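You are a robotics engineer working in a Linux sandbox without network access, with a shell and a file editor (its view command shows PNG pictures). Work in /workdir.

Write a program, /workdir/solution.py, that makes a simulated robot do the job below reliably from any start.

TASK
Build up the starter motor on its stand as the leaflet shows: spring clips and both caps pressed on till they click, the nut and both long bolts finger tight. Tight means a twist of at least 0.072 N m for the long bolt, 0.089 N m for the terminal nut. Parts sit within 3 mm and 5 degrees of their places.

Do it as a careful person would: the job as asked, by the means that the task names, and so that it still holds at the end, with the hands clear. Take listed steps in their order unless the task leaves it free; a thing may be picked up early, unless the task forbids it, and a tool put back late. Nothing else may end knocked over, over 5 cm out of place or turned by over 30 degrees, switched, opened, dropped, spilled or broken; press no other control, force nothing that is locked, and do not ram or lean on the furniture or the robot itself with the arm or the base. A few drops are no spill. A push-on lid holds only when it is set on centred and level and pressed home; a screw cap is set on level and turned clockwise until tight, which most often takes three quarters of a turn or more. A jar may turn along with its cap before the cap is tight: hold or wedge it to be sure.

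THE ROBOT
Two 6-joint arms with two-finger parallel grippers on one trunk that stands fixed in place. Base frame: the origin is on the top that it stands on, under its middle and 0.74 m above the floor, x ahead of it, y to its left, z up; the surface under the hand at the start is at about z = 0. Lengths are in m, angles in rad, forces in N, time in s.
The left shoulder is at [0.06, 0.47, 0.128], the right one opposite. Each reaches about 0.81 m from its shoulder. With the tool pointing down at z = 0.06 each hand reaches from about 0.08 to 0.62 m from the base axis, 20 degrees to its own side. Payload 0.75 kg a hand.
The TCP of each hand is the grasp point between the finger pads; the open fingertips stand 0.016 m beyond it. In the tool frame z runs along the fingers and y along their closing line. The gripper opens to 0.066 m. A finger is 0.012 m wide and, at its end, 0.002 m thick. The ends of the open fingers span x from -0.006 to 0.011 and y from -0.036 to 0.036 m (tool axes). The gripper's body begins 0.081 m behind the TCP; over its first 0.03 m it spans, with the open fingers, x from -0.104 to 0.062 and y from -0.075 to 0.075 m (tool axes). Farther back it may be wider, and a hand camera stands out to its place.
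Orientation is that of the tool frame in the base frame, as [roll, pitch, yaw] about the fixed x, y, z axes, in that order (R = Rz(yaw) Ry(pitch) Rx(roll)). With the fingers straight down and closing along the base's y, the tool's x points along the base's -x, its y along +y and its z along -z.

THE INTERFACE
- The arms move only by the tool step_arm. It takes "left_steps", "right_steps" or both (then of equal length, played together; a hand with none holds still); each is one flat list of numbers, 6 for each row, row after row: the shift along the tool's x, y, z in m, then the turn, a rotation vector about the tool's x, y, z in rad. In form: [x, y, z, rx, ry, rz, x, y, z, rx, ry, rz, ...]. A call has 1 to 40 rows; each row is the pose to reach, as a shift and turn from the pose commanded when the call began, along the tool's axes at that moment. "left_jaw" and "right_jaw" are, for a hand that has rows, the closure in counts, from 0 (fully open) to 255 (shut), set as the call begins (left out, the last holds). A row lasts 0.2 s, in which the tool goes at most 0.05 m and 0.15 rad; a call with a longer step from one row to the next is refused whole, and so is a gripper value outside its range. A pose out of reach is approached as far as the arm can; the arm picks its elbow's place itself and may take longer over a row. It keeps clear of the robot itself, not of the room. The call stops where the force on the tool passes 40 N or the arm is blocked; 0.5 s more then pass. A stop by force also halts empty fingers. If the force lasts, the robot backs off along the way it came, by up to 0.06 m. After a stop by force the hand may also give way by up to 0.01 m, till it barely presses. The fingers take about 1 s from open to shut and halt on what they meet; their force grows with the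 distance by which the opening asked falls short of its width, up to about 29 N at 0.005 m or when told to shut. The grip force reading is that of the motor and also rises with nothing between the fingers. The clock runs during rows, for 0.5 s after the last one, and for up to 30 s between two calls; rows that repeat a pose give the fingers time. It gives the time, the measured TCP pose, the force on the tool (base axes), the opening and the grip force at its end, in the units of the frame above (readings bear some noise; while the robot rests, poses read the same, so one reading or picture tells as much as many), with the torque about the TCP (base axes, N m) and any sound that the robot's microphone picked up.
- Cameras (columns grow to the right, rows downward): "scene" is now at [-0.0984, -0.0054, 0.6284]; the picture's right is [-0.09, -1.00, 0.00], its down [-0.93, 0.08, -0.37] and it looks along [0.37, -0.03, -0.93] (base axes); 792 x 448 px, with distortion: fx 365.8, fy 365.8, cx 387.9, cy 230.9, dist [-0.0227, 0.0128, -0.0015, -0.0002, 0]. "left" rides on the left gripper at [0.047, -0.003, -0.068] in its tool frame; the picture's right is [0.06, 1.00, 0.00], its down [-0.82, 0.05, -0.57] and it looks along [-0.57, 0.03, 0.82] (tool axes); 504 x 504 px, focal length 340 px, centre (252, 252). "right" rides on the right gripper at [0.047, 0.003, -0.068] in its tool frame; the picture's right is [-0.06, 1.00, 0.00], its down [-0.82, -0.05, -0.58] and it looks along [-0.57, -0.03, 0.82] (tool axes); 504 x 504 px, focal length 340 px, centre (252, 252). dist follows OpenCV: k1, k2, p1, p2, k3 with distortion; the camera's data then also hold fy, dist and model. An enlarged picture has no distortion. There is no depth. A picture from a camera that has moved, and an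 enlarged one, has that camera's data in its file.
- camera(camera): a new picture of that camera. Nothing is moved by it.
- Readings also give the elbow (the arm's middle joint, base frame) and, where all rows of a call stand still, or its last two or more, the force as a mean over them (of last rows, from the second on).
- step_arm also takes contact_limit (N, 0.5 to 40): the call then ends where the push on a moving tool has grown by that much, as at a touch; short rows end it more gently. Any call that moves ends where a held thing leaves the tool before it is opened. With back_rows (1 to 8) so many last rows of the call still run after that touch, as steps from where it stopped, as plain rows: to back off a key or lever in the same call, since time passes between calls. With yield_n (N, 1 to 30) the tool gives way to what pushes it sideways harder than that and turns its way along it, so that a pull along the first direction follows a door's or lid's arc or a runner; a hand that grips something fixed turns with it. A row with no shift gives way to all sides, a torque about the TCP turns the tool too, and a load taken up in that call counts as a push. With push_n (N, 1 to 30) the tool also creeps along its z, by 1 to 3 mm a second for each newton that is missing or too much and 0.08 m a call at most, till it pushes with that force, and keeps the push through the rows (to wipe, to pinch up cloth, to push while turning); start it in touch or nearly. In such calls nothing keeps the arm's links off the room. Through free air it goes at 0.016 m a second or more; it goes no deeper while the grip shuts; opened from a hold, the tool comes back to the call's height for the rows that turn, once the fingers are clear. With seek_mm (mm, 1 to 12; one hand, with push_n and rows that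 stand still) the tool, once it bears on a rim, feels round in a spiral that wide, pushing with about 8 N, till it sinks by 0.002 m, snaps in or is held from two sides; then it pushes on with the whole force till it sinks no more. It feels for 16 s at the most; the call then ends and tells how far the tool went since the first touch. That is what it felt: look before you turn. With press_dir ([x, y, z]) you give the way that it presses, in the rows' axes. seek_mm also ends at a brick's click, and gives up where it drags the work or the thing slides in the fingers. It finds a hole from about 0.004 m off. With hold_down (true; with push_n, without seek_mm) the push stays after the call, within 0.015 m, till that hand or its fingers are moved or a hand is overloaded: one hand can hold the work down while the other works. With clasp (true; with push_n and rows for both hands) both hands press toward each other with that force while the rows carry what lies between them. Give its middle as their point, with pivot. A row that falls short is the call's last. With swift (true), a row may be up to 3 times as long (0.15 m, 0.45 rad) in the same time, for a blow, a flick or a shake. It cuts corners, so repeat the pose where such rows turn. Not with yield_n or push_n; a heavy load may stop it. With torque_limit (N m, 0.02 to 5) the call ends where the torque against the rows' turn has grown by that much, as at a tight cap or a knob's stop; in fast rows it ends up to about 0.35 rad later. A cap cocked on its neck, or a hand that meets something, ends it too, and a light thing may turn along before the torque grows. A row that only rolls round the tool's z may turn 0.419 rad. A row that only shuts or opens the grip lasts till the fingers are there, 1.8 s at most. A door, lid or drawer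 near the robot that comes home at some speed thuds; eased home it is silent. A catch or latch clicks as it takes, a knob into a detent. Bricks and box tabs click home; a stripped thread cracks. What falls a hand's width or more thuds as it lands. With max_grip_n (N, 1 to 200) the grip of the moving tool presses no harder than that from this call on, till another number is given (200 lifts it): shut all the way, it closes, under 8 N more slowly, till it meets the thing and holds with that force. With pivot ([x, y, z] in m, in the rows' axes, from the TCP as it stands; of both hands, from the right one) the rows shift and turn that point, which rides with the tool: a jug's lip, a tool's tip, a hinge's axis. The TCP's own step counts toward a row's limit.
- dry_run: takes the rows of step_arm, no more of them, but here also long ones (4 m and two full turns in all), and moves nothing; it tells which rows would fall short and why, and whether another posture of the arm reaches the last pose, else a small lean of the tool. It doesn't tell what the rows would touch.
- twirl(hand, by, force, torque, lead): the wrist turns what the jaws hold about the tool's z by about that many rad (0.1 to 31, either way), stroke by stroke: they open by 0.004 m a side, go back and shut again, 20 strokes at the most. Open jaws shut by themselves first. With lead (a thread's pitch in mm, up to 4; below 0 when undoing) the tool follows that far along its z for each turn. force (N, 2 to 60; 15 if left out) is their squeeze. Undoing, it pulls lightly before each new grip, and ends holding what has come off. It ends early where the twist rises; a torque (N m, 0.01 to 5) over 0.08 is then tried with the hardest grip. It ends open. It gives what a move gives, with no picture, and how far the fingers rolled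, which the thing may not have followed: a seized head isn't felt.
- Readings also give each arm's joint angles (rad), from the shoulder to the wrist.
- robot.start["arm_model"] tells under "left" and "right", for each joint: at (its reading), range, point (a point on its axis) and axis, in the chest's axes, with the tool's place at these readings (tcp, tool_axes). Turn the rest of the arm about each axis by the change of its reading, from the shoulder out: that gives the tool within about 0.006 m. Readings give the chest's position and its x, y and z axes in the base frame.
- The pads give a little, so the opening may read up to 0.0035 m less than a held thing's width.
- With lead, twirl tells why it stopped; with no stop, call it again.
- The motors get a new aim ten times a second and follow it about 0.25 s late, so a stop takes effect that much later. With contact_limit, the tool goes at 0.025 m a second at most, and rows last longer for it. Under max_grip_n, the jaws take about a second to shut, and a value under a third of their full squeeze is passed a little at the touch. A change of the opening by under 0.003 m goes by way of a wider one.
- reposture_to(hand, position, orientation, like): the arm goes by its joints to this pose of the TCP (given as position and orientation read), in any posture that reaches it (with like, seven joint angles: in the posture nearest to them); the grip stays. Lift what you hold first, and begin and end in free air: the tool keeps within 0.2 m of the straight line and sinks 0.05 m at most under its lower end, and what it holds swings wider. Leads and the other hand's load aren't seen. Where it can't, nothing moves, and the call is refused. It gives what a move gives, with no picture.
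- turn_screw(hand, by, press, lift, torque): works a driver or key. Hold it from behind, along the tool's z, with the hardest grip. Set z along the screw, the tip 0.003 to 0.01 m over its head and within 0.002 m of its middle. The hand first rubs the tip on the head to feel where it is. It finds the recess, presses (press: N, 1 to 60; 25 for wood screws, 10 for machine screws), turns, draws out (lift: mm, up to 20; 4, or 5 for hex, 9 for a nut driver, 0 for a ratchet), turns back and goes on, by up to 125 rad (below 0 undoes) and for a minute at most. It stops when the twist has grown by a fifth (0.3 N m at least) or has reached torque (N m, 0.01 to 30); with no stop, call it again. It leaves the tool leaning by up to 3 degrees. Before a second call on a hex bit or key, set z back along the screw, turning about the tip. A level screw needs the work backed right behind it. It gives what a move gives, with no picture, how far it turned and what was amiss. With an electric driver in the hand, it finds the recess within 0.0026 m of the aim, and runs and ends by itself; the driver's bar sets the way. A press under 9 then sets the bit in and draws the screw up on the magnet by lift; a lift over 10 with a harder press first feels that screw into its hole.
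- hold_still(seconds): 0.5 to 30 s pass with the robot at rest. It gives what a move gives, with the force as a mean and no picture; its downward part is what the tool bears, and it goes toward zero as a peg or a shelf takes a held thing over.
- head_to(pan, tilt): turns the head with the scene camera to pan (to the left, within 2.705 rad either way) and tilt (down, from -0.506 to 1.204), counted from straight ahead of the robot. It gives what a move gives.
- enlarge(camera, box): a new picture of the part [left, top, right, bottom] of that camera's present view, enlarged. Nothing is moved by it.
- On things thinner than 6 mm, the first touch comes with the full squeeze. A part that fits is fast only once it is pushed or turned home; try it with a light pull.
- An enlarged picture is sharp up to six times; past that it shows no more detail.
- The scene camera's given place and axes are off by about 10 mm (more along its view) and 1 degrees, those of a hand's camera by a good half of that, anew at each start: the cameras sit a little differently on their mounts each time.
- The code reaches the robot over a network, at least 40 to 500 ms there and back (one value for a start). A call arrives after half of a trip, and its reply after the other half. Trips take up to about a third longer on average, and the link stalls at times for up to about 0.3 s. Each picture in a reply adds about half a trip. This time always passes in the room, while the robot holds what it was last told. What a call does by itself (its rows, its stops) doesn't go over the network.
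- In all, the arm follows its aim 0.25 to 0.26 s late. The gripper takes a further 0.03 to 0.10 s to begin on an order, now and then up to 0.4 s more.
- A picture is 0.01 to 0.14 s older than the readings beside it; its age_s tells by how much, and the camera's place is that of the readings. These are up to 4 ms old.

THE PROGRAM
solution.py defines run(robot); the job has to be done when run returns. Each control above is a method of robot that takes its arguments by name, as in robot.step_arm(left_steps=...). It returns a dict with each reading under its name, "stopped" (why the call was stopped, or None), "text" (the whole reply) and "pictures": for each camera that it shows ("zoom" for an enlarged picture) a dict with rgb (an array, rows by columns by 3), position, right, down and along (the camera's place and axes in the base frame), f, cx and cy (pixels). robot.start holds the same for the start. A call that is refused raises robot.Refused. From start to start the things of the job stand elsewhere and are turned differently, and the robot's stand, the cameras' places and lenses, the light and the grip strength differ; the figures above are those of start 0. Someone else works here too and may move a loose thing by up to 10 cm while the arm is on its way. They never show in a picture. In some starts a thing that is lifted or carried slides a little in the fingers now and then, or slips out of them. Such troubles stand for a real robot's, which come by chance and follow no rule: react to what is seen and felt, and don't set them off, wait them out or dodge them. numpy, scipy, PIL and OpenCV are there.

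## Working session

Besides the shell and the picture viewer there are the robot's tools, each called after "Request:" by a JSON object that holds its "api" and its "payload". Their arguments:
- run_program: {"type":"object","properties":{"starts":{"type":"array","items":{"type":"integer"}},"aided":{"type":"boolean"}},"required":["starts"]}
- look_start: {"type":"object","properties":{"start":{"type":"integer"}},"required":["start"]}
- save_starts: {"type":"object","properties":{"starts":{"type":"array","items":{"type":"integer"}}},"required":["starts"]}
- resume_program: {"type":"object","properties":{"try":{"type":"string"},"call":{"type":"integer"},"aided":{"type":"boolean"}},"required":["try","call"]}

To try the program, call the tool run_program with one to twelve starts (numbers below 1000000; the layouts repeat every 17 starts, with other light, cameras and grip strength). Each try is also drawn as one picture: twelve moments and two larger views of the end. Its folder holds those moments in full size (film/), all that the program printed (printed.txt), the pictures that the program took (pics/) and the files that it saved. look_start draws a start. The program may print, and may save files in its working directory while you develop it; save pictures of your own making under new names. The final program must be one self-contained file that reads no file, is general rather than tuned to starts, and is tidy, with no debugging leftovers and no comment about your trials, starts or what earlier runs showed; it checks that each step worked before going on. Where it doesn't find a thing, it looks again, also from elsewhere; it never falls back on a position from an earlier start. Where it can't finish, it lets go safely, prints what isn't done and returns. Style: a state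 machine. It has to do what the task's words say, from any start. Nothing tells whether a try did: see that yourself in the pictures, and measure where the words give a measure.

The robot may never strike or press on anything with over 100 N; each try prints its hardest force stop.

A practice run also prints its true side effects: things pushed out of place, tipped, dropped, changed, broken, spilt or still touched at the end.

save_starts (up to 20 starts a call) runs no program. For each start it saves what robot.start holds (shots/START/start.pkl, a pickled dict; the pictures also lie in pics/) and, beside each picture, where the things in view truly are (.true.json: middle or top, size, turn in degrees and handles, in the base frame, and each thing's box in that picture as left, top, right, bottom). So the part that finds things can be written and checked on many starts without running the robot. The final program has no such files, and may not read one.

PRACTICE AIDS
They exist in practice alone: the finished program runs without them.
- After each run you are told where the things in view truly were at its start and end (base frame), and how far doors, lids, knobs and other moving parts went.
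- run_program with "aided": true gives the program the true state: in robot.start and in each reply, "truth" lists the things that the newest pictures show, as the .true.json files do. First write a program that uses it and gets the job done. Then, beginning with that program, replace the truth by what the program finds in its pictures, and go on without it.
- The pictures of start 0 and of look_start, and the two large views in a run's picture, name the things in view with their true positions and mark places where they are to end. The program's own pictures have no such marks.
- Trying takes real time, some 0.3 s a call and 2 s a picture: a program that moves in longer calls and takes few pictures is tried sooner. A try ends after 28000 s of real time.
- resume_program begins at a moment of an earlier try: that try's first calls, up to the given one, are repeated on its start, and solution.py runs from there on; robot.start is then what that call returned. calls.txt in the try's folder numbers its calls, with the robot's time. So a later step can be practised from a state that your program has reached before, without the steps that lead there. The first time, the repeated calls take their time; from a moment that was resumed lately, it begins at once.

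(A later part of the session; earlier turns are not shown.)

Request:
{"api": "run_program", "payload": {"starts": [35,46,50,47], "aided": true}}

```text
start 35: the program ran to its end; ended at 1973 s after 1131 calls; force stops 0; side effects: none; picture: runs/028_start35/film.png
truly, at the start (base frame, m): drive pinion middle [0.257, 0.17, 0.022], turned -73.0 degrees; round centre plate middle [0.367, 0.274, 0.01], turned -84.0 degrees; field housing middle [0.158, 0.142, 0.032], turned -91.0 degrees; small armature middle [0.26, -0.253, 0.093], turned -90.0 degrees; strapped brush holder middle [0.165, 0.311, 0.008], turned -84.0 degrees; thrust collar middle [-0.004, 0.076, 0.004], turned -67.0 degrees; eared end cover middle [0.044, 0.286, 0.023], turned -96.0 degrees; copper brush middle [0.196, -0.233, 0.008], turned -78.0 degrees; copper brush middle [0.085, -0.149, 0.008], turned -93.0 degrees; copper brush middle [0.164, -0.302, 0.008], turned -46.0 degrees; copper brush middle [0.116, -0.37, 0.008], turned -108.0 degrees; spring clip middle [0.178, -0.153, 0.012], turned -48.0 degrees; spring clip middle [0.158, -0.198, 0.012], turned -55.0 degrees; spring clip middle [0.124, -0.337, 0.012], turned -106.0 degrees; spring clip middle [0.175, -0.4, 0.012], turned -127.0 degrees; long bolt middle [0.26, -0.31, 0.063], turned -90.0 degrees
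truly, at the end (base frame, m): field housing middle [0.186, 0.005, 0.114], turned -70.0 degrees; small armature middle [0.186, 0.005, 0.101], turned -88.0 degrees; strapped brush holder middle [0.186, -0.012, 0.149], turned -90.0 degrees; eared end cover middle [0.185, 0.005, 0.172], turned -90.0 degrees; long bolt middle [0.142, 0.005, 0.132], turned -126.0 degrees; long bolt middle [0.228, 0.005, 0.132], turned 132.0 degrees; terminal nut middle [0.185, -0.057, 0.155], turned 68.0 degrees; steel dust cap middle [0.185, 0.005, 0.192], turned -124.0 degrees; rubber terminal cap middle [0.185, -0.078, 0.15], turned 43.0 degrees; leaflet middle [0.471, -0.092, 0.133], turned -107.0 degrees
Trouble: the fingers missed the brush.
Trouble: the fingers missed the brush.
Trouble: the right arm stopped short: out of reach.
The motor is built up.

start 46: the program ran to its end; ended at 2225 s after 1159 calls; force stops 0; side effects: none; picture: runs/028_start46/film.png
truly, at the start (base frame, m): drive pinion middle [0.264, 0.173, 0.022], turned -78.0 degrees; round centre plate middle [0.27, 0.277, 0.01], turned -84.0 degrees; field housing middle [0.184, 0.185, 0.032], turned -83.0 degrees; small armature middle [0.26, -0.253, 0.093], turned -90.0 degrees; strapped brush holder middle [0.168, 0.325, 0.008], turned -90.0 degrees; thrust collar middle [0.012, 0.105, 0.004], turned -73.0 degrees; eared end cover middle [0.048, 0.289, 0.023], turned -90.0 degrees; copper brush middle [0.125, -0.186, 0.008], turned -114.0 degrees; copper brush middle [0.07, -0.154, 0.008], turned -93.0 degrees; copper brush middle [0.252, -0.187, 0.008], turned -77.0 degrees; copper brush middle [0.144, -0.337, 0.008], turned -85.0 degrees; spring clip middle [0.15, -0.245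, 0.012], turned -53.0 degrees; spring clip middle [0.136, -0.142, 0.012], turned -113.0 degrees; spring clip middle [0.199, -0.28, 0.012], turned -95.0 degrees; spring clip middle [0.058, -0.355, 0.012], turned -97.0 degrees; long bolt middle [0.26, -0.31, 0.063], turned -90.0 degrees
truly, at the end (base frame, m): field housing middle [0.184, 0.005, 0.114], turned -89.0 degrees; small armature middle [0.185, 0.005, 0.101], turned -59.0 degrees; strapped brush holder middle [0.184, -0.013, 0.149], turned -90.0 degrees; eared end cover middle [0.184, 0.005, 0.172], turned -90.0 degrees; long bolt middle [0.228, 0.005, 0.132], turned -109.0 degrees; long bolt middle [0.142, 0.005, 0.132], turned -135.0 degrees; terminal nut middle [0.185, -0.057, 0.155], turned 171.0 degrees; steel dust cap middle [0.184, 0.005, 0.192], turned -107.0 degrees; rubber terminal cap middle [0.185, -0.078, 0.15], turned -10.0 degrees; leaflet middle [0.447, 0.142, 0.133], turned -82.0 degrees
Trouble: the right arm stopped short: out of reach.
Trouble: the right arm stopped short: out of reach.
Trouble: the right arm stopped short: out of reach.
Trouble: the right arm stopped short: out of reach.
Trouble: the right arm stopped short: out of reach.
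Trouble: the right arm stopped short: out of reach.
Trouble: the spring clip is out of reach.
Trouble: the right arm stopped short: out of reach.
Trouble: the right arm stopped short: out of reach.
Trouble: the spring clip does not click.
The motor is built up.

start 50: the program ran to its end; ended at 1745 s after 999 calls; force stops 0; side effects: none; picture: runs/028_start50/film.png
truly, at the start (base frame, m): drive pinion middle [0.306, 0.091, 0.022], turned -109.0 degrees; round centre plate middle [0.3, 0.305, 0.01], turned -95.0 degrees; field housing middle [0.135, 0.164, 0.032], turned -104.0 degrees; small armature middle [0.26, -0.253, 0.093], turned -90.0 degrees; strapped brush holder middle [0.165, 0.303, 0.008], turned -90.0 degrees; thrust collar middle [0.033, 0.105, 0.004], turned -77.0 degrees; eared end cover middle [0.044, 0.311, 0.023], turned -111.0 degrees; copper brush middle [0.155, -0.135, 0.008], turned -93.0 degrees; copper brush middle [0.136, -0.179, 0.008], turned -124.0 degrees; copper brush middle [0.201, -0.314, 0.008], turned -61.0 degrees; copper brush middle [0.039, -0.289, 0.008], turned -102.0 degrees; spring clip middle [0.017, -0.126, 0.012], turned -101.0 degrees; spring clip middle [0.004, -0.2, 0.012], turned -67.0 degrees; spring clip middle [0.206, -0.159, 0.012], turned -125.0 degrees; spring clip middle [0.129, -0.367, 0.012], turned -98.0 degrees; long bolt middle [0.26, -0.31, 0.063], turned -90.0 degrees
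truly, at the end (base frame, m): field housing middle [0.184, 0.006, 0.114], turned -107.0 degrees; small armature middle [0.185, 0.005, 0.101], turned -84.0 degrees; strapped brush holder middle [0.185, -0.012, 0.149], turned -90.0 degrees; thrust collar middle [0.033, 0.105, 0.004], turned -77.0 degrees; eared end cover middle [0.044, 0.311, 0.023], turned -111.0 degrees; copper brush middle [0.199, -0.008, 0.157], turned -45.0 degrees; copper brush middle [0.171, 0.02, 0.157], turned 135.0 degrees; copper brush middle [0.199, 0.02, 0.157], turned 45.0 degrees; copper brush middle [0.171, -0.008, 0.157], turned -133.0 degrees; spring clip middle [0.17, -0.009, 0.161], turned -136.0 degrees; spring clip middle [0.2, 0.021, 0.161], turned 45.0 degrees; spring clip middle [0.17, 0.021, 0.161], turned -48.0 degrees; spring clip middle [0.129, -0.367, 0.012], turned -98.0 degrees; long bolt middle [0.26, -0.31, 0.063], turned -90.0 degrees; long bolt middle [0.26, -0.35, 0.063], turned -90.0 degrees; terminal nut middle [0.185, -0.057, 0.155], turned 172.0 degrees
Trouble: the right arm stopped short: out of reach.
Trouble: the spring clip is out of reach.
Trouble: the spring clip is out of reach.
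Trouble: the spring clip is out of reach.
Trouble: the spring clip is out of reach.
Trouble: the right arm stopped short: out of reach.
Trouble: the spring clip is out of reach.
Trouble: the spring clip is out of reach.
Trouble: the spring clip is out of reach.
Not done: spring clip, thrust collar, end cover, long bolt, long bolt, red cap, grey cap

start 47: the program ran to its end; ended at 1993 s after 1037 calls; force stops 1, the hardest at 50 N; side effects: none; picture: runs/028_start47/film.png
truly, at the start (base frame, m): drive pinion middle [0.352, 0.148, 0.022], turned -62.0 degrees; round centre plate middle [0.363, 0.237, 0.01], turned -94.0 degrees; field housing middle [0.144, 0.149, 0.032], turned -90.0 degrees; small armature middle [0.26, -0.253, 0.093], turned -90.0 degrees; strapped brush holder middle [0.168, 0.314, 0.008], turned -87.0 degrees; thrust collar middle [0.051, 0.059, 0.004], turned -121.0 degrees; eared end cover middle [0.048, 0.241, 0.023], turned -95.0 degrees; copper brush middle [0.264, -0.159, 0.008], turned -73.0 degrees; copper brush middle [0.173, -0.262, 0.008], turned -80.0 degrees; copper brush middle [0.146, -0.259, 0.008], turned -93.0 degrees; copper brush middle [0.127, -0.3, 0.008], turned -114.0 degrees; spring clip middle [0.156, -0.208, 0.012], turned -83.0 degrees; spring clip middle [0.095, -0.2, 0.012], turned -110.0 degrees; spring clip middle [-0.016, -0.26, 0.012], turned -93.0 degrees; spring clip middle [0.157, -0.379, 0.012], turned -118.0 degrees; long bolt middle [0.26, -0.31, 0.063], turned -90.0 degrees
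truly, at the end (base frame, m): field housing middle [0.184, 0.006, 0.114], turned -97.0 degrees; small armature middle [0.184, 0.006, 0.101], turned -86.0 degrees; strapped brush holder middle [0.185, -0.012, 0.149], turned -90.0 degrees; eared end cover middle [0.185, 0.005, 0.172], turned -90.0 degrees; long bolt middle [0.228, 0.005, 0.133], turned -84.0 degrees; long bolt middle [0.142, 0.005, 0.132], turned -146.0 degrees; terminal nut middle [0.185, -0.057, 0.155], turned -143.0 degrees; steel dust cap middle [0.185, 0.005, 0.192], turned -179.0 degrees; rubber terminal cap middle [0.185, -0.078, 0.15], turned -116.0 degrees
Trouble: the right hand cannot reach a pose.
Trouble: the right arm stopped short: out of reach.
Trouble: the right arm stopped short: out of reach.
Trouble: the right arm stopped short: out of reach.
Trouble: the right arm stopped short: stopped in row 1 (right hand): the force on the tool passed its limit at 50 N (the readings are from after the stop); the commanded pose is now the measured one.
The motor is built up.
```

```bash
cd /workdir; for r in 35 46 50 47; do echo "=== $r"; grep -n -B7 "trouble" runs/028_start$r/note.txt | grep -v "sight\|lies\|^--\|hold\|held\|APPROACH" | sed 's/^[0-9]*[-:]//; s/  */ /g' | cut -c1-175 | awk '!s[$0]++' | head -48; done
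```

```text
=== 35
592 part [ 0.1 -0.5 -0.1 0. -0. 0.4] [ -67.7 -375. -0.1] 72 TRUE er brush [ -69.5 -375. ] z[0, 16] yaw -108.0 tilt 0
592 [1076s] GRASP 
595 lowered [-0.4 -1.5 -0.1]
596 grasped 16.4
596 trouble the fingers missed the brush
612 part [-0. -0. 0. 0. 0. -1.1] [ -68.7 -374.8 0. ] 71 TRUE er brush [ -70.5 -375. ] z[0, 16] yaw -108.0 tilt 0
612 [1103s] GRASP 
615 lowered [-0.4 0.2 0.1]
616 grasped 17.6
616 trouble the fingers missed the brush
624 [1113s] PLAN 
626 guard right hand would fall short: row 7, 8 (row 7: the arm would meet the robot's body; short by 0.039 m and 0.0 rad; no clear posture reaches the last pose from here; it
627 guard right hand would fall short: row 7, 8 (row 7: the arm would meet the robot's body; short by 0.039 m and 0.0 rad; no clear posture reaches the last pose from here)
628 guard every row is in reach
628 grips -20.0 right 34.4 66.0 False
629 said: right hand out of reach, approached as far as the arm can: row 8 (row 8: the arm would meet the robot's body; short by 0.004 m and 0.0 rad)
630 trouble the right arm stopped short: out of reach
=== 46
317 [586s] GRASP 
320 lowered [ 0.7 -1.4 -2.2]
321 grasped 13.9
322 [596s] SET_DOWN 
323 guard every row is in reach
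323 landing [ 60. -210.1 17.2] 51.6 4.9
324 said: right hand out of reach, approached as far as the arm can: row 19 (row 19: the arm can't take that pose from this posture; short by 0.019 m and 0.017 rad)
325 trouble the right arm stopped short: out of reach
325 [607s] RECOVER 
326 [608s] SET_DOWN 
327 guard every row is in reach
327 landing [ 60. -210.1 17.2] 51.6 4.9
328 said: right hand out of reach, approached as far as the arm can: row 2 (row 2: the arm can't take that pose from this posture; short by 0.017 m and 0.0 rad)
329 trouble the right arm stopped short: out of reach
329 [616s] RECOVER 
330 [617s] SET_DOWN 
331 guard every row is in reach
331 landing [ 60. -210.1 17.2] 51.6 4.9
332 said: right hand out of reach, approached as far as the arm can: row 2 (row 2: the arm can't take that pose from this posture; short by 0.017 m and 0.0 rad)
333 trouble the right arm stopped short: out of reach
333 [626s] RECOVER 
334 [627s] SET_DOWN 
335 guard every row is in reach
335 landing [ 60. -210.1 17.2] 51.6 4.9
336 said: right hand out of reach, approached as far as the arm can: row 2 (row 2: the arm can't take that pose from this posture; short by 0.011 m and 0.0 rad)
337 trouble the right arm stopped short: out of reach
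337 [634s] RECOVER 
338 [636s] SET_DOWN 
339 guard every row is in reach
339 landing [ 60. -210.1 17.2] 51.6 4.9
340 said: right hand out of reach, approached as far as the arm can: row 2 (row 2: the arm can't take that pose from this posture; short by 0.015 m and 0.0 rad)
341 trouble the right arm stopped short: out of reach
343 landing [ 60. -210.1 17.2] 51.6 4.9
347 lowered [-2.5 0. 0.7]
351 [663s] PLAN 
352 guard every row is in reach
352 grips 13.5 right 0.0 33 True
353 said: right hand out of reach, approached as far as the arm can: row 2 (row 2: the arm can't take that pose from this posture; short by 0.014 m and 0.0 rad)
354 trouble the right arm stopped short: out of reach
709 guard every row is in reach
709 grips -9.7 right 22.9 66.0 False
711 part [-0.4 8. 8.5 86.9 1.5 1.1] [-134.7 -359.2 8.5] 82 TRUE ing clip [-127.5 -360. ] z[0, 24] yaw -97.0 tilt 0
711 [1401s] PLAN 
711 trouble the spring clip is out of reach
719 survey []
719 [1409s] CHOOSE spring clip
719 [1409s] PLAN 
720 guard every row is in reach
=== 50
620 landing [ 177.2 -245. 20.2] 51.6 0.9
624 lowered [-0.5 0. 0.7]
628 [1224s] PLAN 
629 guard every row is in reach
629 grips 13.2 right 0.0 36 True
630 said: right hand out of reach, approached as far as the arm can: row 2 (row 2: the arm can't take that pose from this posture; short by 0.028 m and 0.052 rad)
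631 trouble the right arm stopped short: out of reach
796 guard every row is in reach
796 grips -0.4 right 22.9 66.0 False
798 part [ -0.1 -8.8 8.5 -92.5 -2.5 1.6] [ -47.8 -373.5 8.5] 82 TRUE ing clip [ -56.5 -372. ] z[0, 24] yaw -98.0 tilt 0
798 [1516s] PLAN 
798 trouble the spring clip is out of reach
817 guard every row is in reach
817 grips -0.3 right 22.9 66.0 False
819 part [ -0.1 -8.8 8.8 -92.1 -2.2 2.4] [ -47.9 -373.5 8.8] 83 TRUE ing clip [ -56.5 -372. ] z[0, 24] yaw -98.0 tilt 0
819 [1542s] PLAN 
819 trouble the spring clip is out of reach
838 grips -0.7 right 22.9 66.0 False
840 part [-1. 8.2 8.6 91.6 2. 2.4] [ -64.7 -371.4 8.6] 83 TRUE ing clip [ -56.5 -372. ] z[0, 24] yaw -98.0 tilt 0
840 [1569s] PLAN 
843 guard right hand would fall short: row 7, 8 (row 7: the arm would meet the robot's body; short by 0.037 m and 0.0 rad; no clear posture reaches the last pose from here; it
843 trouble the spring clip is out of reach
862 grips -0.9 right 22.9 66.0 False
864 part [-0.9 8. 8. 89.2 2.2 1.9] [ -64.4 -371.4 8. ] 82 TRUE ing clip [ -56.5 -372. ] z[0, 24] yaw -98.0 tilt 0
864 [1599s] PLAN 
867 guard right hand would fall short: row 7, 8 (row 7: the arm would meet the robot's body; short by 0.036 m and 0.0 rad; no clear posture reaches the last pose from here; it
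867 trouble the spring clip is out of reach
881 guard right hand would fall short: row 7, 8 (row 7: the arm would meet the robot's body; short by 0.034 m and 0.0 rad; another posture of the arm reaches the last pose)
883 guard right hand would fall short: row 7, 8 (row 7: the arm would meet the robot's body; short by 0.034 m and 0.0 rad; another posture of the arm reaches the last pose)
885 guard right hand would fall short: row 7, 8 (row 7: the arm would meet the robot's body; short by 0.034 m and 0.0 rad; another posture of the arm reaches the last pose)
886 guard every row is in reach
886 grips -0.7 right 22.9 66.0 False
887 said: right hand out of reach, approached as far as the arm can: row 6 (row 6: the arm would meet the robot's body; short by 0.009 m and 0.0 rad)
888 trouble the right arm stopped short: out of reach
916 grips -2.5 right 11.5 66.0 False
918 part [ 0.5 7.4 6.6 89.9 -3.6 7.2] [ -63.7 -370.1 6.6] 89 TRUE ing clip [ -56.5 -372. ] z[0, 24] yaw -98.0 tilt 0
918 [1660s] PLAN 
921 guard right hand would fall short: row 7, 8 (row 7: the arm would meet the robot's body; short by 0.031 m and 0.0 rad; no clear posture reaches the last pose from here; it
921 trouble the spring clip is out of reach
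949 grips -2.5 right 11.5 66.0 False
951 part [ 0.4 7.5 7.7 88.8 -3.4 7.2] [ -63.7 -370.2 7.7] 89 TRUE ing clip [ -56.5 -372. ] z[0, 24] yaw -98.0 tilt 0
951 [1695s] PLAN 
954 guard right hand would fall short: row 7, 8 (row 7: the arm would meet the robot's body; short by 0.032 m and 0.0 rad; no clear posture reaches the last pose from here; it
954 trouble the spring clip is out of reach
989 grips -2.5 right 11.5 66.0 False
991 part [ 0.6 7.6 8.1 90.4 -3.6 6.9] [ -63.9 -370. 8. ] 89 TRUE ing clip [ -56.5 -372. ] z[0, 24] yaw -98.0 tilt 0
991 [1736s] PLAN 
994 guard right hand would fall short: row 7, 8 (row 7: the arm would meet the robot's body; short by 0.031 m and 0.0 rad; no clear posture reaches the last pose from here; it
=== 47
623 guard every row is in reach
623 grips 2.2 right 43.0 36.3 False
625 part [0.3 1.1 0.2 0.9 1.3 0.3] [-121.5 -188.2 5.5] -90 TRUE ing clip [-123.5 -201. ] z[0, 12] yaw 90.0 tilt 90
625 [1226s] GRASP 
625 trouble the right hand cannot reach a pose
636 [1253s] GRASP 
639 lowered [ 0.5 -0.4 -1.3]
640 grasped 15.3
641 [1263s] SET_DOWN 
642 guard every row is in reach
642 landing [ 113.3 -228.2 19.2] 43.5 3.4
643 said: right hand out of reach, approached as far as the arm can: row 1 (row 1: the arm can't take that pose from this posture; short by 0.021 m and 0.0 rad)
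644 trouble the right arm stopped short: out of reach
644 [1272s] RECOVER 
645 said: right hand out of reach, approached as far as the arm can: row 1 (row 1: the arm can't take that pose from this posture; short by 0.009 m and 0.0 rad)
646 trouble the right arm stopped short: out of reach
683 grips 5.3 right 11.5 36 False
685 part [-0.7 2. -0. -0. 0. 1. ] [ -28.3 -383.2 -0. ] 62 TRUE ing clip [ -28.5 -384. ] z[0, 24] yaw -118.0 tilt 0
685 [1345s] GRASP 
688 said: right hand out of reach, approached as far as the arm can: row 2 (row 2: the arm would meet the robot's body; short by 0.006 m and 0.0 rad)
689 trouble the right arm stopped short: out of reach
961 part [ 1.1 0.4 -0.3 -0.1 -0.9 0. ] [-156.5 -236.3 6.4] -115 TRUE inal cap [-161.5 -244. ] z[-2, 17] yaw 156.0 tilt 90
961 [1863s] GRASP 
964 lowered [ 1. -0.5 -0.9]
965 STOPPED step_arm stopped in row 1 (right hand): the force on the tool passed its limit at 50 N (the readings are from after the stop); the commanded pose is now the measur
966 trouble the right arm stopped short: stopped in row 1 (right hand): the force on the tool passed its limit at 50 N (the readings are from after the stop); the commanded po
```

```bash
cd /workdir && wc -l src/* && ls runs | tail -20
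```

```text
    81 src/10_geom.py
   127 src/20_shape.py
   108 src/30_models.py
   186 src/35_parts.py
   250 src/40_vision.py
    65 src/45_room.py
   385 src/50_arm.py
   187 src/55_table.py
   187 src/58_hand.py
   471 src/60_job.py
  2047 total
020_start21
020_start23
020_start25
021_start17
022_start12
022_start13
022_start16
022a_start1
023_start12
024_start2
025_start18
025_start29
025_start30
025_start33
026_start33
027_start33
028_start35
028_start46
028_start47
028_start50
```

```bash
cd /workdir && cat src/60_job*
```

```text
# ---------------------------------------------------------------- the job

class Job:
    """A state machine: each state is a method that does one thing, checks it and names the next state."""

    ATTEMPTS = 12

    def __init__(self, robot):
        self.robot, self.table = robot, Table(robot)
        self.hands = {side: Hand(robot, side, self.table) for side in ("left", "right")}
        self.todo, self.failures, self.tried = list(STEPS), 0, []
        self.hand = self.hands["left"]
        self.part = self.grip = self.hole = self.turn = self.level = self.aim = self.misses = None

    @property
    def step(self):
        return self.todo[0]

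    @property
    def spent(self):
        return self.failures > self.ATTEMPTS

    @property
    def clicked(self):
        return self.table.clicks > 0

    @property
    def proud(self):
        """How far above its seat the part should stand for now."""
        return 0 if self.step.click and self.clicked else self.step.proud

    def run(self, state):
        while state:
            checkpoint(self, state)
            try:
                state = state()
            except (Trouble, self.robot.Refused, np.linalg.LinAlgError) as trouble:
                log("trouble", self, trouble)
                print(f"Trouble: {trouble}.")
                self.failures += 1
                state = None if self.failures > self.ATTEMPTS + 2 else self.recover
        print("Not done: " + ", ".join(step.kind.name for step in self.todo) if self.todo else "The motor is built up.")

    # ------------------------------------------------------------ finding and taking a part

    def prepare(self):
        self.robot.head_to(pan=0, tilt=1.2)
        self.table.room.put("unseen", np.eye(4), [(200, 0, 300, 450, 0, 200)])
        for hand in self.hands.values():
            hand.regain_command()
            hand.park()
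        del self.table.room.things["unseen"]
        return self.survey

    def survey(self):
        for hand in self.hands.values():
            hand.park()
        self.table.survey([step.kind for step in self.todo], self.step.kind if self.failures else None)
        log("survey", self, [part.kind for part in self.table.loose if tilt_of(part.T) > 0.6])
        return self.choose

    def search(self):
        """Looks for the next part with the hands' cameras, where the head's does not show it."""
        kind = self.step.kind
        for hand in sorted(self.hands.values(), key=lambda hand: hand is not self.hand):
            self.use(hand)
            for x, y, yaw in ((170, 220, 1.2), (20, 150, 2.0), (20, 300, 2.0), (330, 100, 1.2), (330, 330, 0.4)):
                goal = hand.facing(np.array([x, hand.sign * y, 0]), 330, self.failures % 3 * 0.3 - hand.sign * yaw, 0.3)
                q, wanted = hand.reach(goal), [kind]
                if q is not None and hand.gap(q, hand_points(OPEN)) > 12:
                    hand.travel(goal, OPEN)
                    self.table.find_loose([hand.picture()], wanted, kind)
                    if not wanted:
                        return self.choose
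        raise Trouble(f"the {kind.name} is not to be seen")

    def use(self, hand):
        """Makes this hand the working one, with the other one out of its way."""
        if self.hand is not hand:
            self.hand.park()
        self.hand = hand
        if not hand.calibrated:
            hand.calibrate()

    def choose(self):
        """Takes the part for the next step, and the hand on its side."""
        if not self.todo:
            return self.finish
        parts = [part for part in self.table.loose if part.kind is self.step.kind]
        if not parts:
            self.failures += 1
            return self.survey if self.failures < 2 else self.finish if self.spent else self.search
        self.part = max(parts, key=lambda part: self.table.room.gap(part.T[None, :3, 3] + (0, 0, 10), (part, "table")))
        self.use(self.hands["left" if self.part.T[1, 3] > 0 else "right"])
        return self.plan

    def best_turn(self, hand, hold):
        """How well, and turned which way, the hand can set the part on its seat if it holds it so."""
        step, seat, ranked = self.step, self.table.seat(self.step), []
        for turn in np.radians(range(0, 360, step.kind.period if step.kind.period >= 180 else 30)):
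            goal = seat @ flat(0, 0, 0, turn) @ inv(hold)
            facing = np.arctan2(-goal[1, 0], -goal[0, 0]) - yaw_of(self.table.stand)
            off = min([abs(wrap(facing - aim)) for aim in np.radians(step.aims)], default=0)
            q = hand.reach(flat(0, 0, step.entry + 15) @ goal) if off < 0.6 else None
            if q is not None and q[2] > 0.4:
                room = hand.gap(q, hand_points(OPEN / 2), [*self.table.fitted.values(), "stand"])
                ranked.append((min(room, 15) / 5 - 5 * off - abs(q[5]) - abs(q[3]), turn))
        return max(ranked, default=None)

    def best_grip(self, awkward):
        """The grip that leaves the hand most room at the part and, if it can be had, serves at the seat."""
        hand, part, best = self.hand, self.part, None
        grips = part.kind.grips(part.T, awkward)
        for grip in grips:
            goal = part.T @ grip.T
            leeway = hand.leeway(goal, grip.opening)
            room = hand.clearance(goal, grip.opening, (part,)) if leeway > -5 else -np.inf
            failed = sum(np.linalg.norm(twist(inv(T) @ goal) * (1, 1, 1, 40, 40, 40)) < 6 for T in self.tried)
            grip.merit += min(room, 8 + room / 10) + 2 * min(0, leeway - 4) - 6 * (not grip.final) - 3 * failed
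        for grip in sorted(grips, key=lambda grip: -grip.merit)[:120 if awkward else 30]:
            if grip.merit <= (best.merit if best else -40):
                break
            if grip.final and self.best_turn(hand, inv(grip.T)) is None:
                grip.final, grip.merit = False, grip.merit - (np.inf if part.kind.lean else 6)
            if grip.merit > (best.merit if best else -40) and hand.allowed(part.T @ grip.T, grip.opening):
                best = grip
        return best

    def plan(self):
        """Settles on a grip: a handy one if it has room, or else an awkward one or one of the other hand."""
        first = self.hand
        other, = (hand for hand in self.hands.values() if hand is not first)
        plans = []
        for hand, awkward in ((first, False), (first, True), (other, False))[:3 if abs(self.part.T[1, 3]) < 150 else 2]:
            if all(grip.merit < -3 for _, grip in plans):
                self.use(hand)
                plans += [(hand, grip) for grip in [self.best_grip(awkward)] if grip]
        if not plans:
            self.table.forget(self.part)
            raise Trouble(f"the {self.part.kind.name} is out of reach")
        hand, self.grip = max(plans, key=lambda plan: plan[1].merit)
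        log("grips", self, self.grip.merit, hand.side, np.degrees(np.pi - tilt_of(self.part.T @ self.grip.T)), self.grip.opening, self.grip.final)
        self.use(hand)
        return self.approach

    def approach(self):
        """Goes over the part and finds it with the hand's camera; plans anew where it stands otherwise than thought."""
        hand, part, kind = self.hand, self.part, self.part.kind
        before, standing = part.T, tilt_of(part.T) < 0.6
        distance = max(40, kind.height - kind.tips + 10) if standing else 50
        hand.travel(short_of(part.T @ self.grip.T, distance, self.grip.endwise), self.grip.opening)
        on_table = apply(part.T, kind.outside)[:, 2].min() < 2.5
        seen = hand.sight_loose(hand.picture(), part, bool(self.failures and kind.rests and on_table))
        if seen is None:
            self.table.forget(part)
            raise Trouble(f"the {kind.name} is not where it was")
        self.table.put(part, kind.like(seen, before))
        log("part", self, before, part.T)
        change = twist(inv(before) @ part.T)
        if np.linalg.norm(change[:3]) < 6 and np.linalg.norm(change[3:]) < 0.25:
            return self.grasp
        self.failures += 0.5
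        return self.finish if self.spent else self.plan

    def grasp(self):
        hand, part, grip = self.hand, self.part, self.grip
        hand.lower(part.T @ grip.T, 0, grip.endwise)
        hand.shut_on(part.kind, grip.span)
        hand.gripped = inv(hand.tool) @ part.T
        hand.gripped[1, 3] = inv(grip.T)[1, 3]
        hand.carry(part, hand.gripped)
        self.table.forget(part)
        standing = tilt_of(part.T) < 0.6
        if part.kind.lean and part.T[2, 3] < 10:
            self.hole = part.T[:3, 3] if standing else None
        hand.rise(self.step.entry + 10 if standing and part.T[2, 3] > 10 else 65 if part.kind.lean else 30)
        hand.check_held(grip.final and hand.picture())
        if grip.final:
            return self.bring
        self.failures += 1
        return self.set_down

    def landings(self):
        """Tool poses that set the held part down at a free place, those with most room now and for the next grip first."""
        hand, kind = self.hand, self.part.kind
        if kind.lean and self.hole is not None:
            places, U = [self.hole], inv(hand.hold)
        else:
            places, U = self.table.free_places(hand.sign)[:10], kind.landing(hand.hold)[1]
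        following = U @ hand.hold @ max(kind.grips(U @ hand.hold, False), key=lambda grip: grip.merit).T
        spots = [flat(*at) @ turn for at in places for turn in turns(range(0, 360, 30))]
        rooms = [min(hand.clearance(spot @ T, hand.span[1] + 10) for T in (U, following)) for spot in spots]
        return [spots[i] @ U for i in np.argsort(rooms)[::-1][:20] if rooms[i] > -np.inf]

    def set_down(self):
        """Sets the held part down, as nearly upright as it goes, where it can be taken anew."""
        hand, part, kind = self.hand, self.part, self.part.kind
        goal = next((goal for goal in self.landings() if hand.allowed(goal)), None)
        if goal is None:
            raise Trouble(f"there is no place for the {kind.name}")
        log("landing", self, goal[:3, 3], np.degrees(np.pi - tilt_of(goal)), np.degrees(tilt_of(goal @ hand.hold)))
        hand.travel(flat(0, 0, 65 if kind.lean else 20) @ goal)
        hand.check_held()
        hand.lower(flat(0, 0, 2) @ goal)
        hand.move(flat(0, 0, -1) @ goal, pace=3, push=2)
        T = hand.tool @ hand.hold
        hand.let_go(10)
        self.table.put(part, T if tilt_of(T) > 0.6 else flat(*T[:2, 3], 4 * bool(kind.lean), yaw_of(T)))
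        self.table.loose.append(part)
        hand.rise(max(35, kind.height - kind.tips + 10))
        return self.finish if self.spent else self.plan

    # ------------------------------------------------------------ fitting it

    def goal(self, rise=0.0):
        """The tool pose that has the held part so far over its seat."""
        return flat(*self.aim, rise) @ self.table.seat(self.step) @ flat(0, 0, 0, self.turn) @ inv(self.hand.hold)

    def height(self):
        """How far over its seat the held part is."""
        return -self.hand.miss(self.goal())[2]

    def bring(self):
        """Carries the part over its seat, turned the way that suits the hand best."""
        best = self.best_turn(self.hand, self.hand.hold)
        if best is None:
            raise Trouble(f"the place of the {self.step.kind.name} is out of reach")
        self.turn, self.level, self.misses, self.aim = best[1], self.step.entry, [], np.zeros(2)
        self.hand.travel(self.goal(self.level + 8))
        self.table.clicks = min(self.table.clicks, 0)
        return self.align

    def align(self):
        """Lines the part up with its seat by what the camera shows of both."""
        hand, base = self.hand, self.table.base_of(self.step)
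        for _ in range(3):
            view = hand.picture()
            hand.check_held(view)
            hand.sight_motor(view)
            if base:
                seen = hand.sight(view, base.kind.shape, base.T, spread(0.3, 0.3, 0.1, 0.1, 0.1, 0.4), self.table.screens(base))
                if seen is not None:
                    self.table.put(base, flat(*seen[:2, 3], base.T[2, 3], yaw_of(seen)))
            goal = self.goal(self.level + 4)
            off, turn = hand.miss(goal), rotvec(goal @ inv(hand.tool))
            log("align", self, off, np.degrees(turn))
            if np.hypot(*off[:2]) < 2.5 and abs(off[2]) < 6 and np.linalg.norm(turn) < 0.035:
                break
            hand.move(goal, pace=4)
        return self.insert

    def insert(self):
        """Lowers the part by stages, and stops where it does not follow."""
        hand, step = self.hand, self.step
        above, first = self.goal(self.level + 2), max(self.level - 4.5, step.proud)
        hand.move(above, pace=3)
        hand.settle(above)
        log("entry", self, hand.miss(above))
        for rise in np.linspace(first, step.proud, int((first - step.proud) / 7 + 1.9)):
            last = rise <= step.proud
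            hand.move(self.goal(rise), pace=3.5, push=0)
            log("stage", self, rise, hand.miss(self.goal(rise)))
            if (1.2 if last else 2.8) < self.height() - rise < 6.5:
                hand.move(self.goal(rise), pace=3, push=3)
                log("pushed", self, rise, hand.miss(self.goal(rise)))
            if self.height() > rise + (step.drop if last else 2.8):
                return self.back_off
        if not hand.holds:
            raise Trouble(f"the {step.kind.name} is no longer in the hand")
        return self.press if step.click else self.release

    def back_off(self):
        """The part bears on a rim: lifts it off, and aims where the opening most likely is."""
        hand, step = self.hand, self.step
        self.misses.append(self.aim - hand.miss(self.goal())[:2])
        if len(self.misses) > 7:
            raise Trouble(f"the {step.kind.name} does not go in")
        self.level = self.height() if self.height() < step.entry - 10 else max(self.height(), step.entry)
        places = np.mgrid[-2:2.1:0.2, -2:2.1:0.2].reshape(2, -1).T
        chance = np.exp(-0.5 * (places ** 2).sum(1) / 0.7 ** 2)
        for miss in self.misses:
            chance *= 1 - 0.8 * np.exp(-0.5 * ((places - miss) ** 2).sum(1) / 0.5 ** 2)
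        self.aim = places[chance.argmax()]
        log("missed", self, self.misses[-1], self.height(), self.aim)
        hand.move(self.goal(self.level + 4), pace=3)
        return self.align

    def bear_down(self, forces):
        for force in forces:
            if not self.clicked:
                self.hand.move(flat(0, 0, -1) @ self.hand.tool, pace=3, push=force)
                log("pressed", self, force, self.hand.tool[:3, 3], self.hand.width, self.table.clicks)

    def press(self):
        """Presses the part home, ever harder, till it clicks."""
        self.bear_down((5, 8, 11, 14))
        if not self.clicked:
            self.hand.relax()
            self.hand.check_held(self.hand.picture())
            log("unclicked", self, self.height())
            if self.height() > self.step.proud + 2:
                return self.back_off
        return self.release

    def release(self):
        """Lets go; a part that has clicked is kept pressed meanwhile, or the hand would pull it off again."""
        kind = self.part.kind
        self.hand.let_go(10, 4 if self.clicked else 0)
        self.hand.rise(max(35, kind.height - kind.tips + 10))
        return self.verify

    def poke(self):
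        """Presses with the shut fingertips on a part that has not clicked, then on its fellows, one of which may have come undone."""
        hand, kind = self.hand, self.step.kind
        facing = np.arctan2(-hand.tool[1, 0], -hand.tool[0, 0])
        for step in [self.step] + [step for step in self.table.fitted if step.kind is kind]:
            if not self.clicked:
                yaw = np.radians(step.aims[0]) + yaw_of(self.table.stand) if step.aims else facing
                goal = upright(*apply(self.table.seat(step), (0, 0, kind.height + step.proud)), yaw) @ pose((-4, 0, -FINGERTIPS))
                hand.travel(flat(0, 0, 12) @ goal, 0)
                hand.sight_motor(hand.picture())
                hand.lower(flat(0, 0, 1) @ goal)
                hand.move(flat(0, 0, -step.proud) @ goal, pace=2, push=2)
                self.bear_down((5, 8, 11, 14, 18))
                hand.move(flat(0, 0, 22) @ goal, pace=8)
        if not self.clicked:
            raise Trouble(f"the {kind.name} does not click")
        return self.inspect

    def offset(self, T):
        """How far a pose of the part lies beside its place and above it, and its lean and turn in degrees."""
        step = self.step
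        U = inv(self.table.seat(step)) @ T
        turn = wrap(yaw_of(U), np.radians(step.kind.period)) if step.kind.period >= 180 else 0
        return np.hypot(*U[:2, 3]), U[2, 3], np.degrees(tilt_of(U)), np.degrees(abs(turn))

    def accept(self, seen):
        """If the part is seen in its place, notes it there and names the next state."""
        step, seat = self.step, self.table.seat(self.step)
        aside, above, lean, turn = self.offset(seen)
        unclicked = step.click and not self.clicked
        if aside < 2.5 and -3.5 < above < 2.8 + self.proud and max(lean, turn) < (12 if unclicked else 4.5):
            self.table.forget(self.part)
            self.table.put(self.part, flat(*(seat[:2, 3] + np.clip((seen - seat)[:2, 3], -1.2, 1.2)), seat[2, 3], yaw_of(seen)))
            return self.poke if unclicked else self.tighten if step.torque else self.book
        return None

    def verify(self):
        """Looks whether the part has stayed where the hand left it, and whether that is its place."""
        hand, part, step = self.hand, self.part, self.step
        view = hand.picture()
        hand.sight_motor(view, [(part.kind.shape, part.T, 1.5)])
        expected = flat(*self.table.seat(step)[:3, 3] + (0, 0, self.proud), yaw_of(part.T))
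        seen = hand.sight(view, part.kind.shape, expected, spread(0.6, 0.6, 2.5, 1, 1, 2), self.table.screens(part), least=0.4)
        log("verify", self, self.table.seat(step), part.T, seen)
        return seen is not None and self.accept(seen) or self.inspect

    def tighten(self):
        """Screws the part down, stroke by stroke, with the hand on its axis."""
        hand, part, step, kind = self.hand, self.part, self.step, self.step.kind
        goals = [part.T @ upright(0, 0, step.proud + kind.tips + FINGERTIPS + 1, turn) for turn in np.radians(HEXAGON)]
        ways = [(q, goal) for goal in goals if (q := hand.reach(goal)) is not None]
        if not ways:
            raise Trouble(f"the {kind.name} is out of reach")
        first, last = hand.roll_range(ways[0][0])
        log("range", self, first, last)
        q, goal = min(ways, key=lambda way: (way[0][5] < first, way[0][5]))
        hand.travel(flat(0, 0, 25) @ goal, kind.width + 9)
        hand.lower(goal)
        rolled, tight = 0.0, False
        while not tight:
            if rolled > 60:
                raise Trouble(f"the {kind.name} does not get tight")
            aim = flat(0, 0, -min(step.proud, rolled * step.pitch / 2 / np.pi)) @ goal @ flat(0, 0, 0, hand.q[5] - q[5])
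            if np.linalg.norm(hand.miss(aim)) > 1.6:
                hand.move(aim, pace=3)
            hand.shut_on(kind, (kind.width, kind.width))
            if rolled == 0:
                hand.move(hand.tool, push=2)
            start = hand.q[5]
            tight = not hand.roll(last - start, 0.27, torque_limit=0.11) and self.wrench()
            rolled += max(hand.q[5] - start, 0.5)
            log("rolled", self, rolled, hand.miss(goal), hand.twist_felt * 100)
            hand.let_go(10)
            if not tight:
                hand.roll(-np.floor((hand.q[5] - first) / (np.pi / 3)) * np.pi / 3, 0.41)
        hand.rise(30)
        return self.check_tight

    def wrench(self):
        """Turns on by small steps; tells whether the twist rose well over what counts as tight."""
        hand, most = self.hand, 0.0
        for _ in range(10):
            hand.roll(0.02, 0.02)
            most = max(most, hand.twist_felt)
            log("twisted", self, 100 * hand.twist_felt, hand.width)
            if most > self.step.torque + 0.07:
                break
        return most > self.step.torque + 0.035

    def check_tight(self):
        """A part that is tight has gone all the way down its thread."""
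        hand, part = self.hand, self.part
        view = hand.picture()
        hand.sight_motor(view, [(part.kind.shape, part.T, 1.5)])
        seen = hand.sight(view, part.kind.shape, part.T, spread(0.4, 0.4, 2.5, 0.5, 0.5, 8), self.table.screens(part), part.kind.turns(10))
        log("verify", self, self.table.seat(self.step), part.T, seen)
        if seen is None or self.offset(seen)[1] > 3:
            raise Trouble(f"the {part.kind.name} is not screwed down")
        self.table.put(part, flat(*part.T[:3, 3], yaw_of(seen)))
        return self.book

    def book(self):
        self.table.fitted[self.todo.pop(0)] = self.part
        self.part, self.grip, self.failures, self.tried, self.table.clicks = None, None, 0, [], 0
        return self.choose

    def finish(self):
        for hand in self.hands.values():
            hand.park()

    # ------------------------------------------------------------ after trouble

    def recover(self):
        """Gets the hand clear, and takes the step up again from a state that fits."""
        hand, spent = self.hand, self.spent
        if self.table.stand is None or not self.todo:
            return None if spent else self.prepare
        at_motor = np.linalg.norm((hand.tool - self.table.stand)[:2, 3]) < 110
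        if self.grip:
            self.tried.append(self.part.T @ self.grip.T)
        if hand.part and hand.holds:
            hand.rise(np.clip(self.step.entry + 10 - self.height(), 10, 150) if at_motor and self.misses is not None else 20)
            anew = not self.grip.final or self.failures % 2 == 0 and not hand.part.kind.lean
            return self.set_down if spent or anew else self.bring
        hand.carry(None)
        if self.part not in self.table.loose:
            self.table.forget(self.part)
        hand.picture()
        hand.let_go(12)
        hand.rise(50)
        hand.picture()
        return self.finish if spent else self.inspect if at_motor and self.part else self.survey

    def inspect(self):
        """Looks at the seat from two sides. A part that sits askew there is taken again."""
        hand, part, step = self.hand, self.part, self.step
        seat, views = self.table.seat(step), []
        inward = np.radians(step.aims[0]) + yaw_of(self.table.stand) if step.aims else -hand.sign * 1.2
        for turn in (0.6, -0.6, 0, 1.3, -1.3):
            goal = hand.facing(apply(seat, (0, 0, part.kind.height)), 150, inward + turn, -0.15)
            q = hand.reach(goal)
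            if len(views) < 2 and q is not None and hand.gap(q, hand_points(OPEN)) > 8:
                hand.travel(goal, OPEN)
                views.append(hand.picture())
                hand.sight_motor(views[-1])
        others = self.table.screens(Part(part.kind, seat), part)
        fits = [locate(views, part.kind.shape, seat @ flat(0, 0, rise), doubt, others, part.kind.turns(15), tries=5)
                for rise, doubt in ((self.proud, spread(0.8, 0.8, 3, 1.5, 1.5, 5)), (min(step.entry, 8), spread(3, 3, 5, 10, 10, 8)))
                if views]
        for fit in fits:
            log("inspected", self, fit.score, fit.count, inv(seat) @ fit.T)
        fit = max(fits, key=lambda fit: fit.score - 0.05 * (fit is not fits[0]), default=None)
        if fit is None or fit.score < 0.4:
            self.table.forget(part)
            return self.survey
        self.table.put(part, fit.T)
        stuck = step.click and not self.clicked and self.failures % 3 >= 2
        return not stuck and self.accept(fit.T) or self.plan
```

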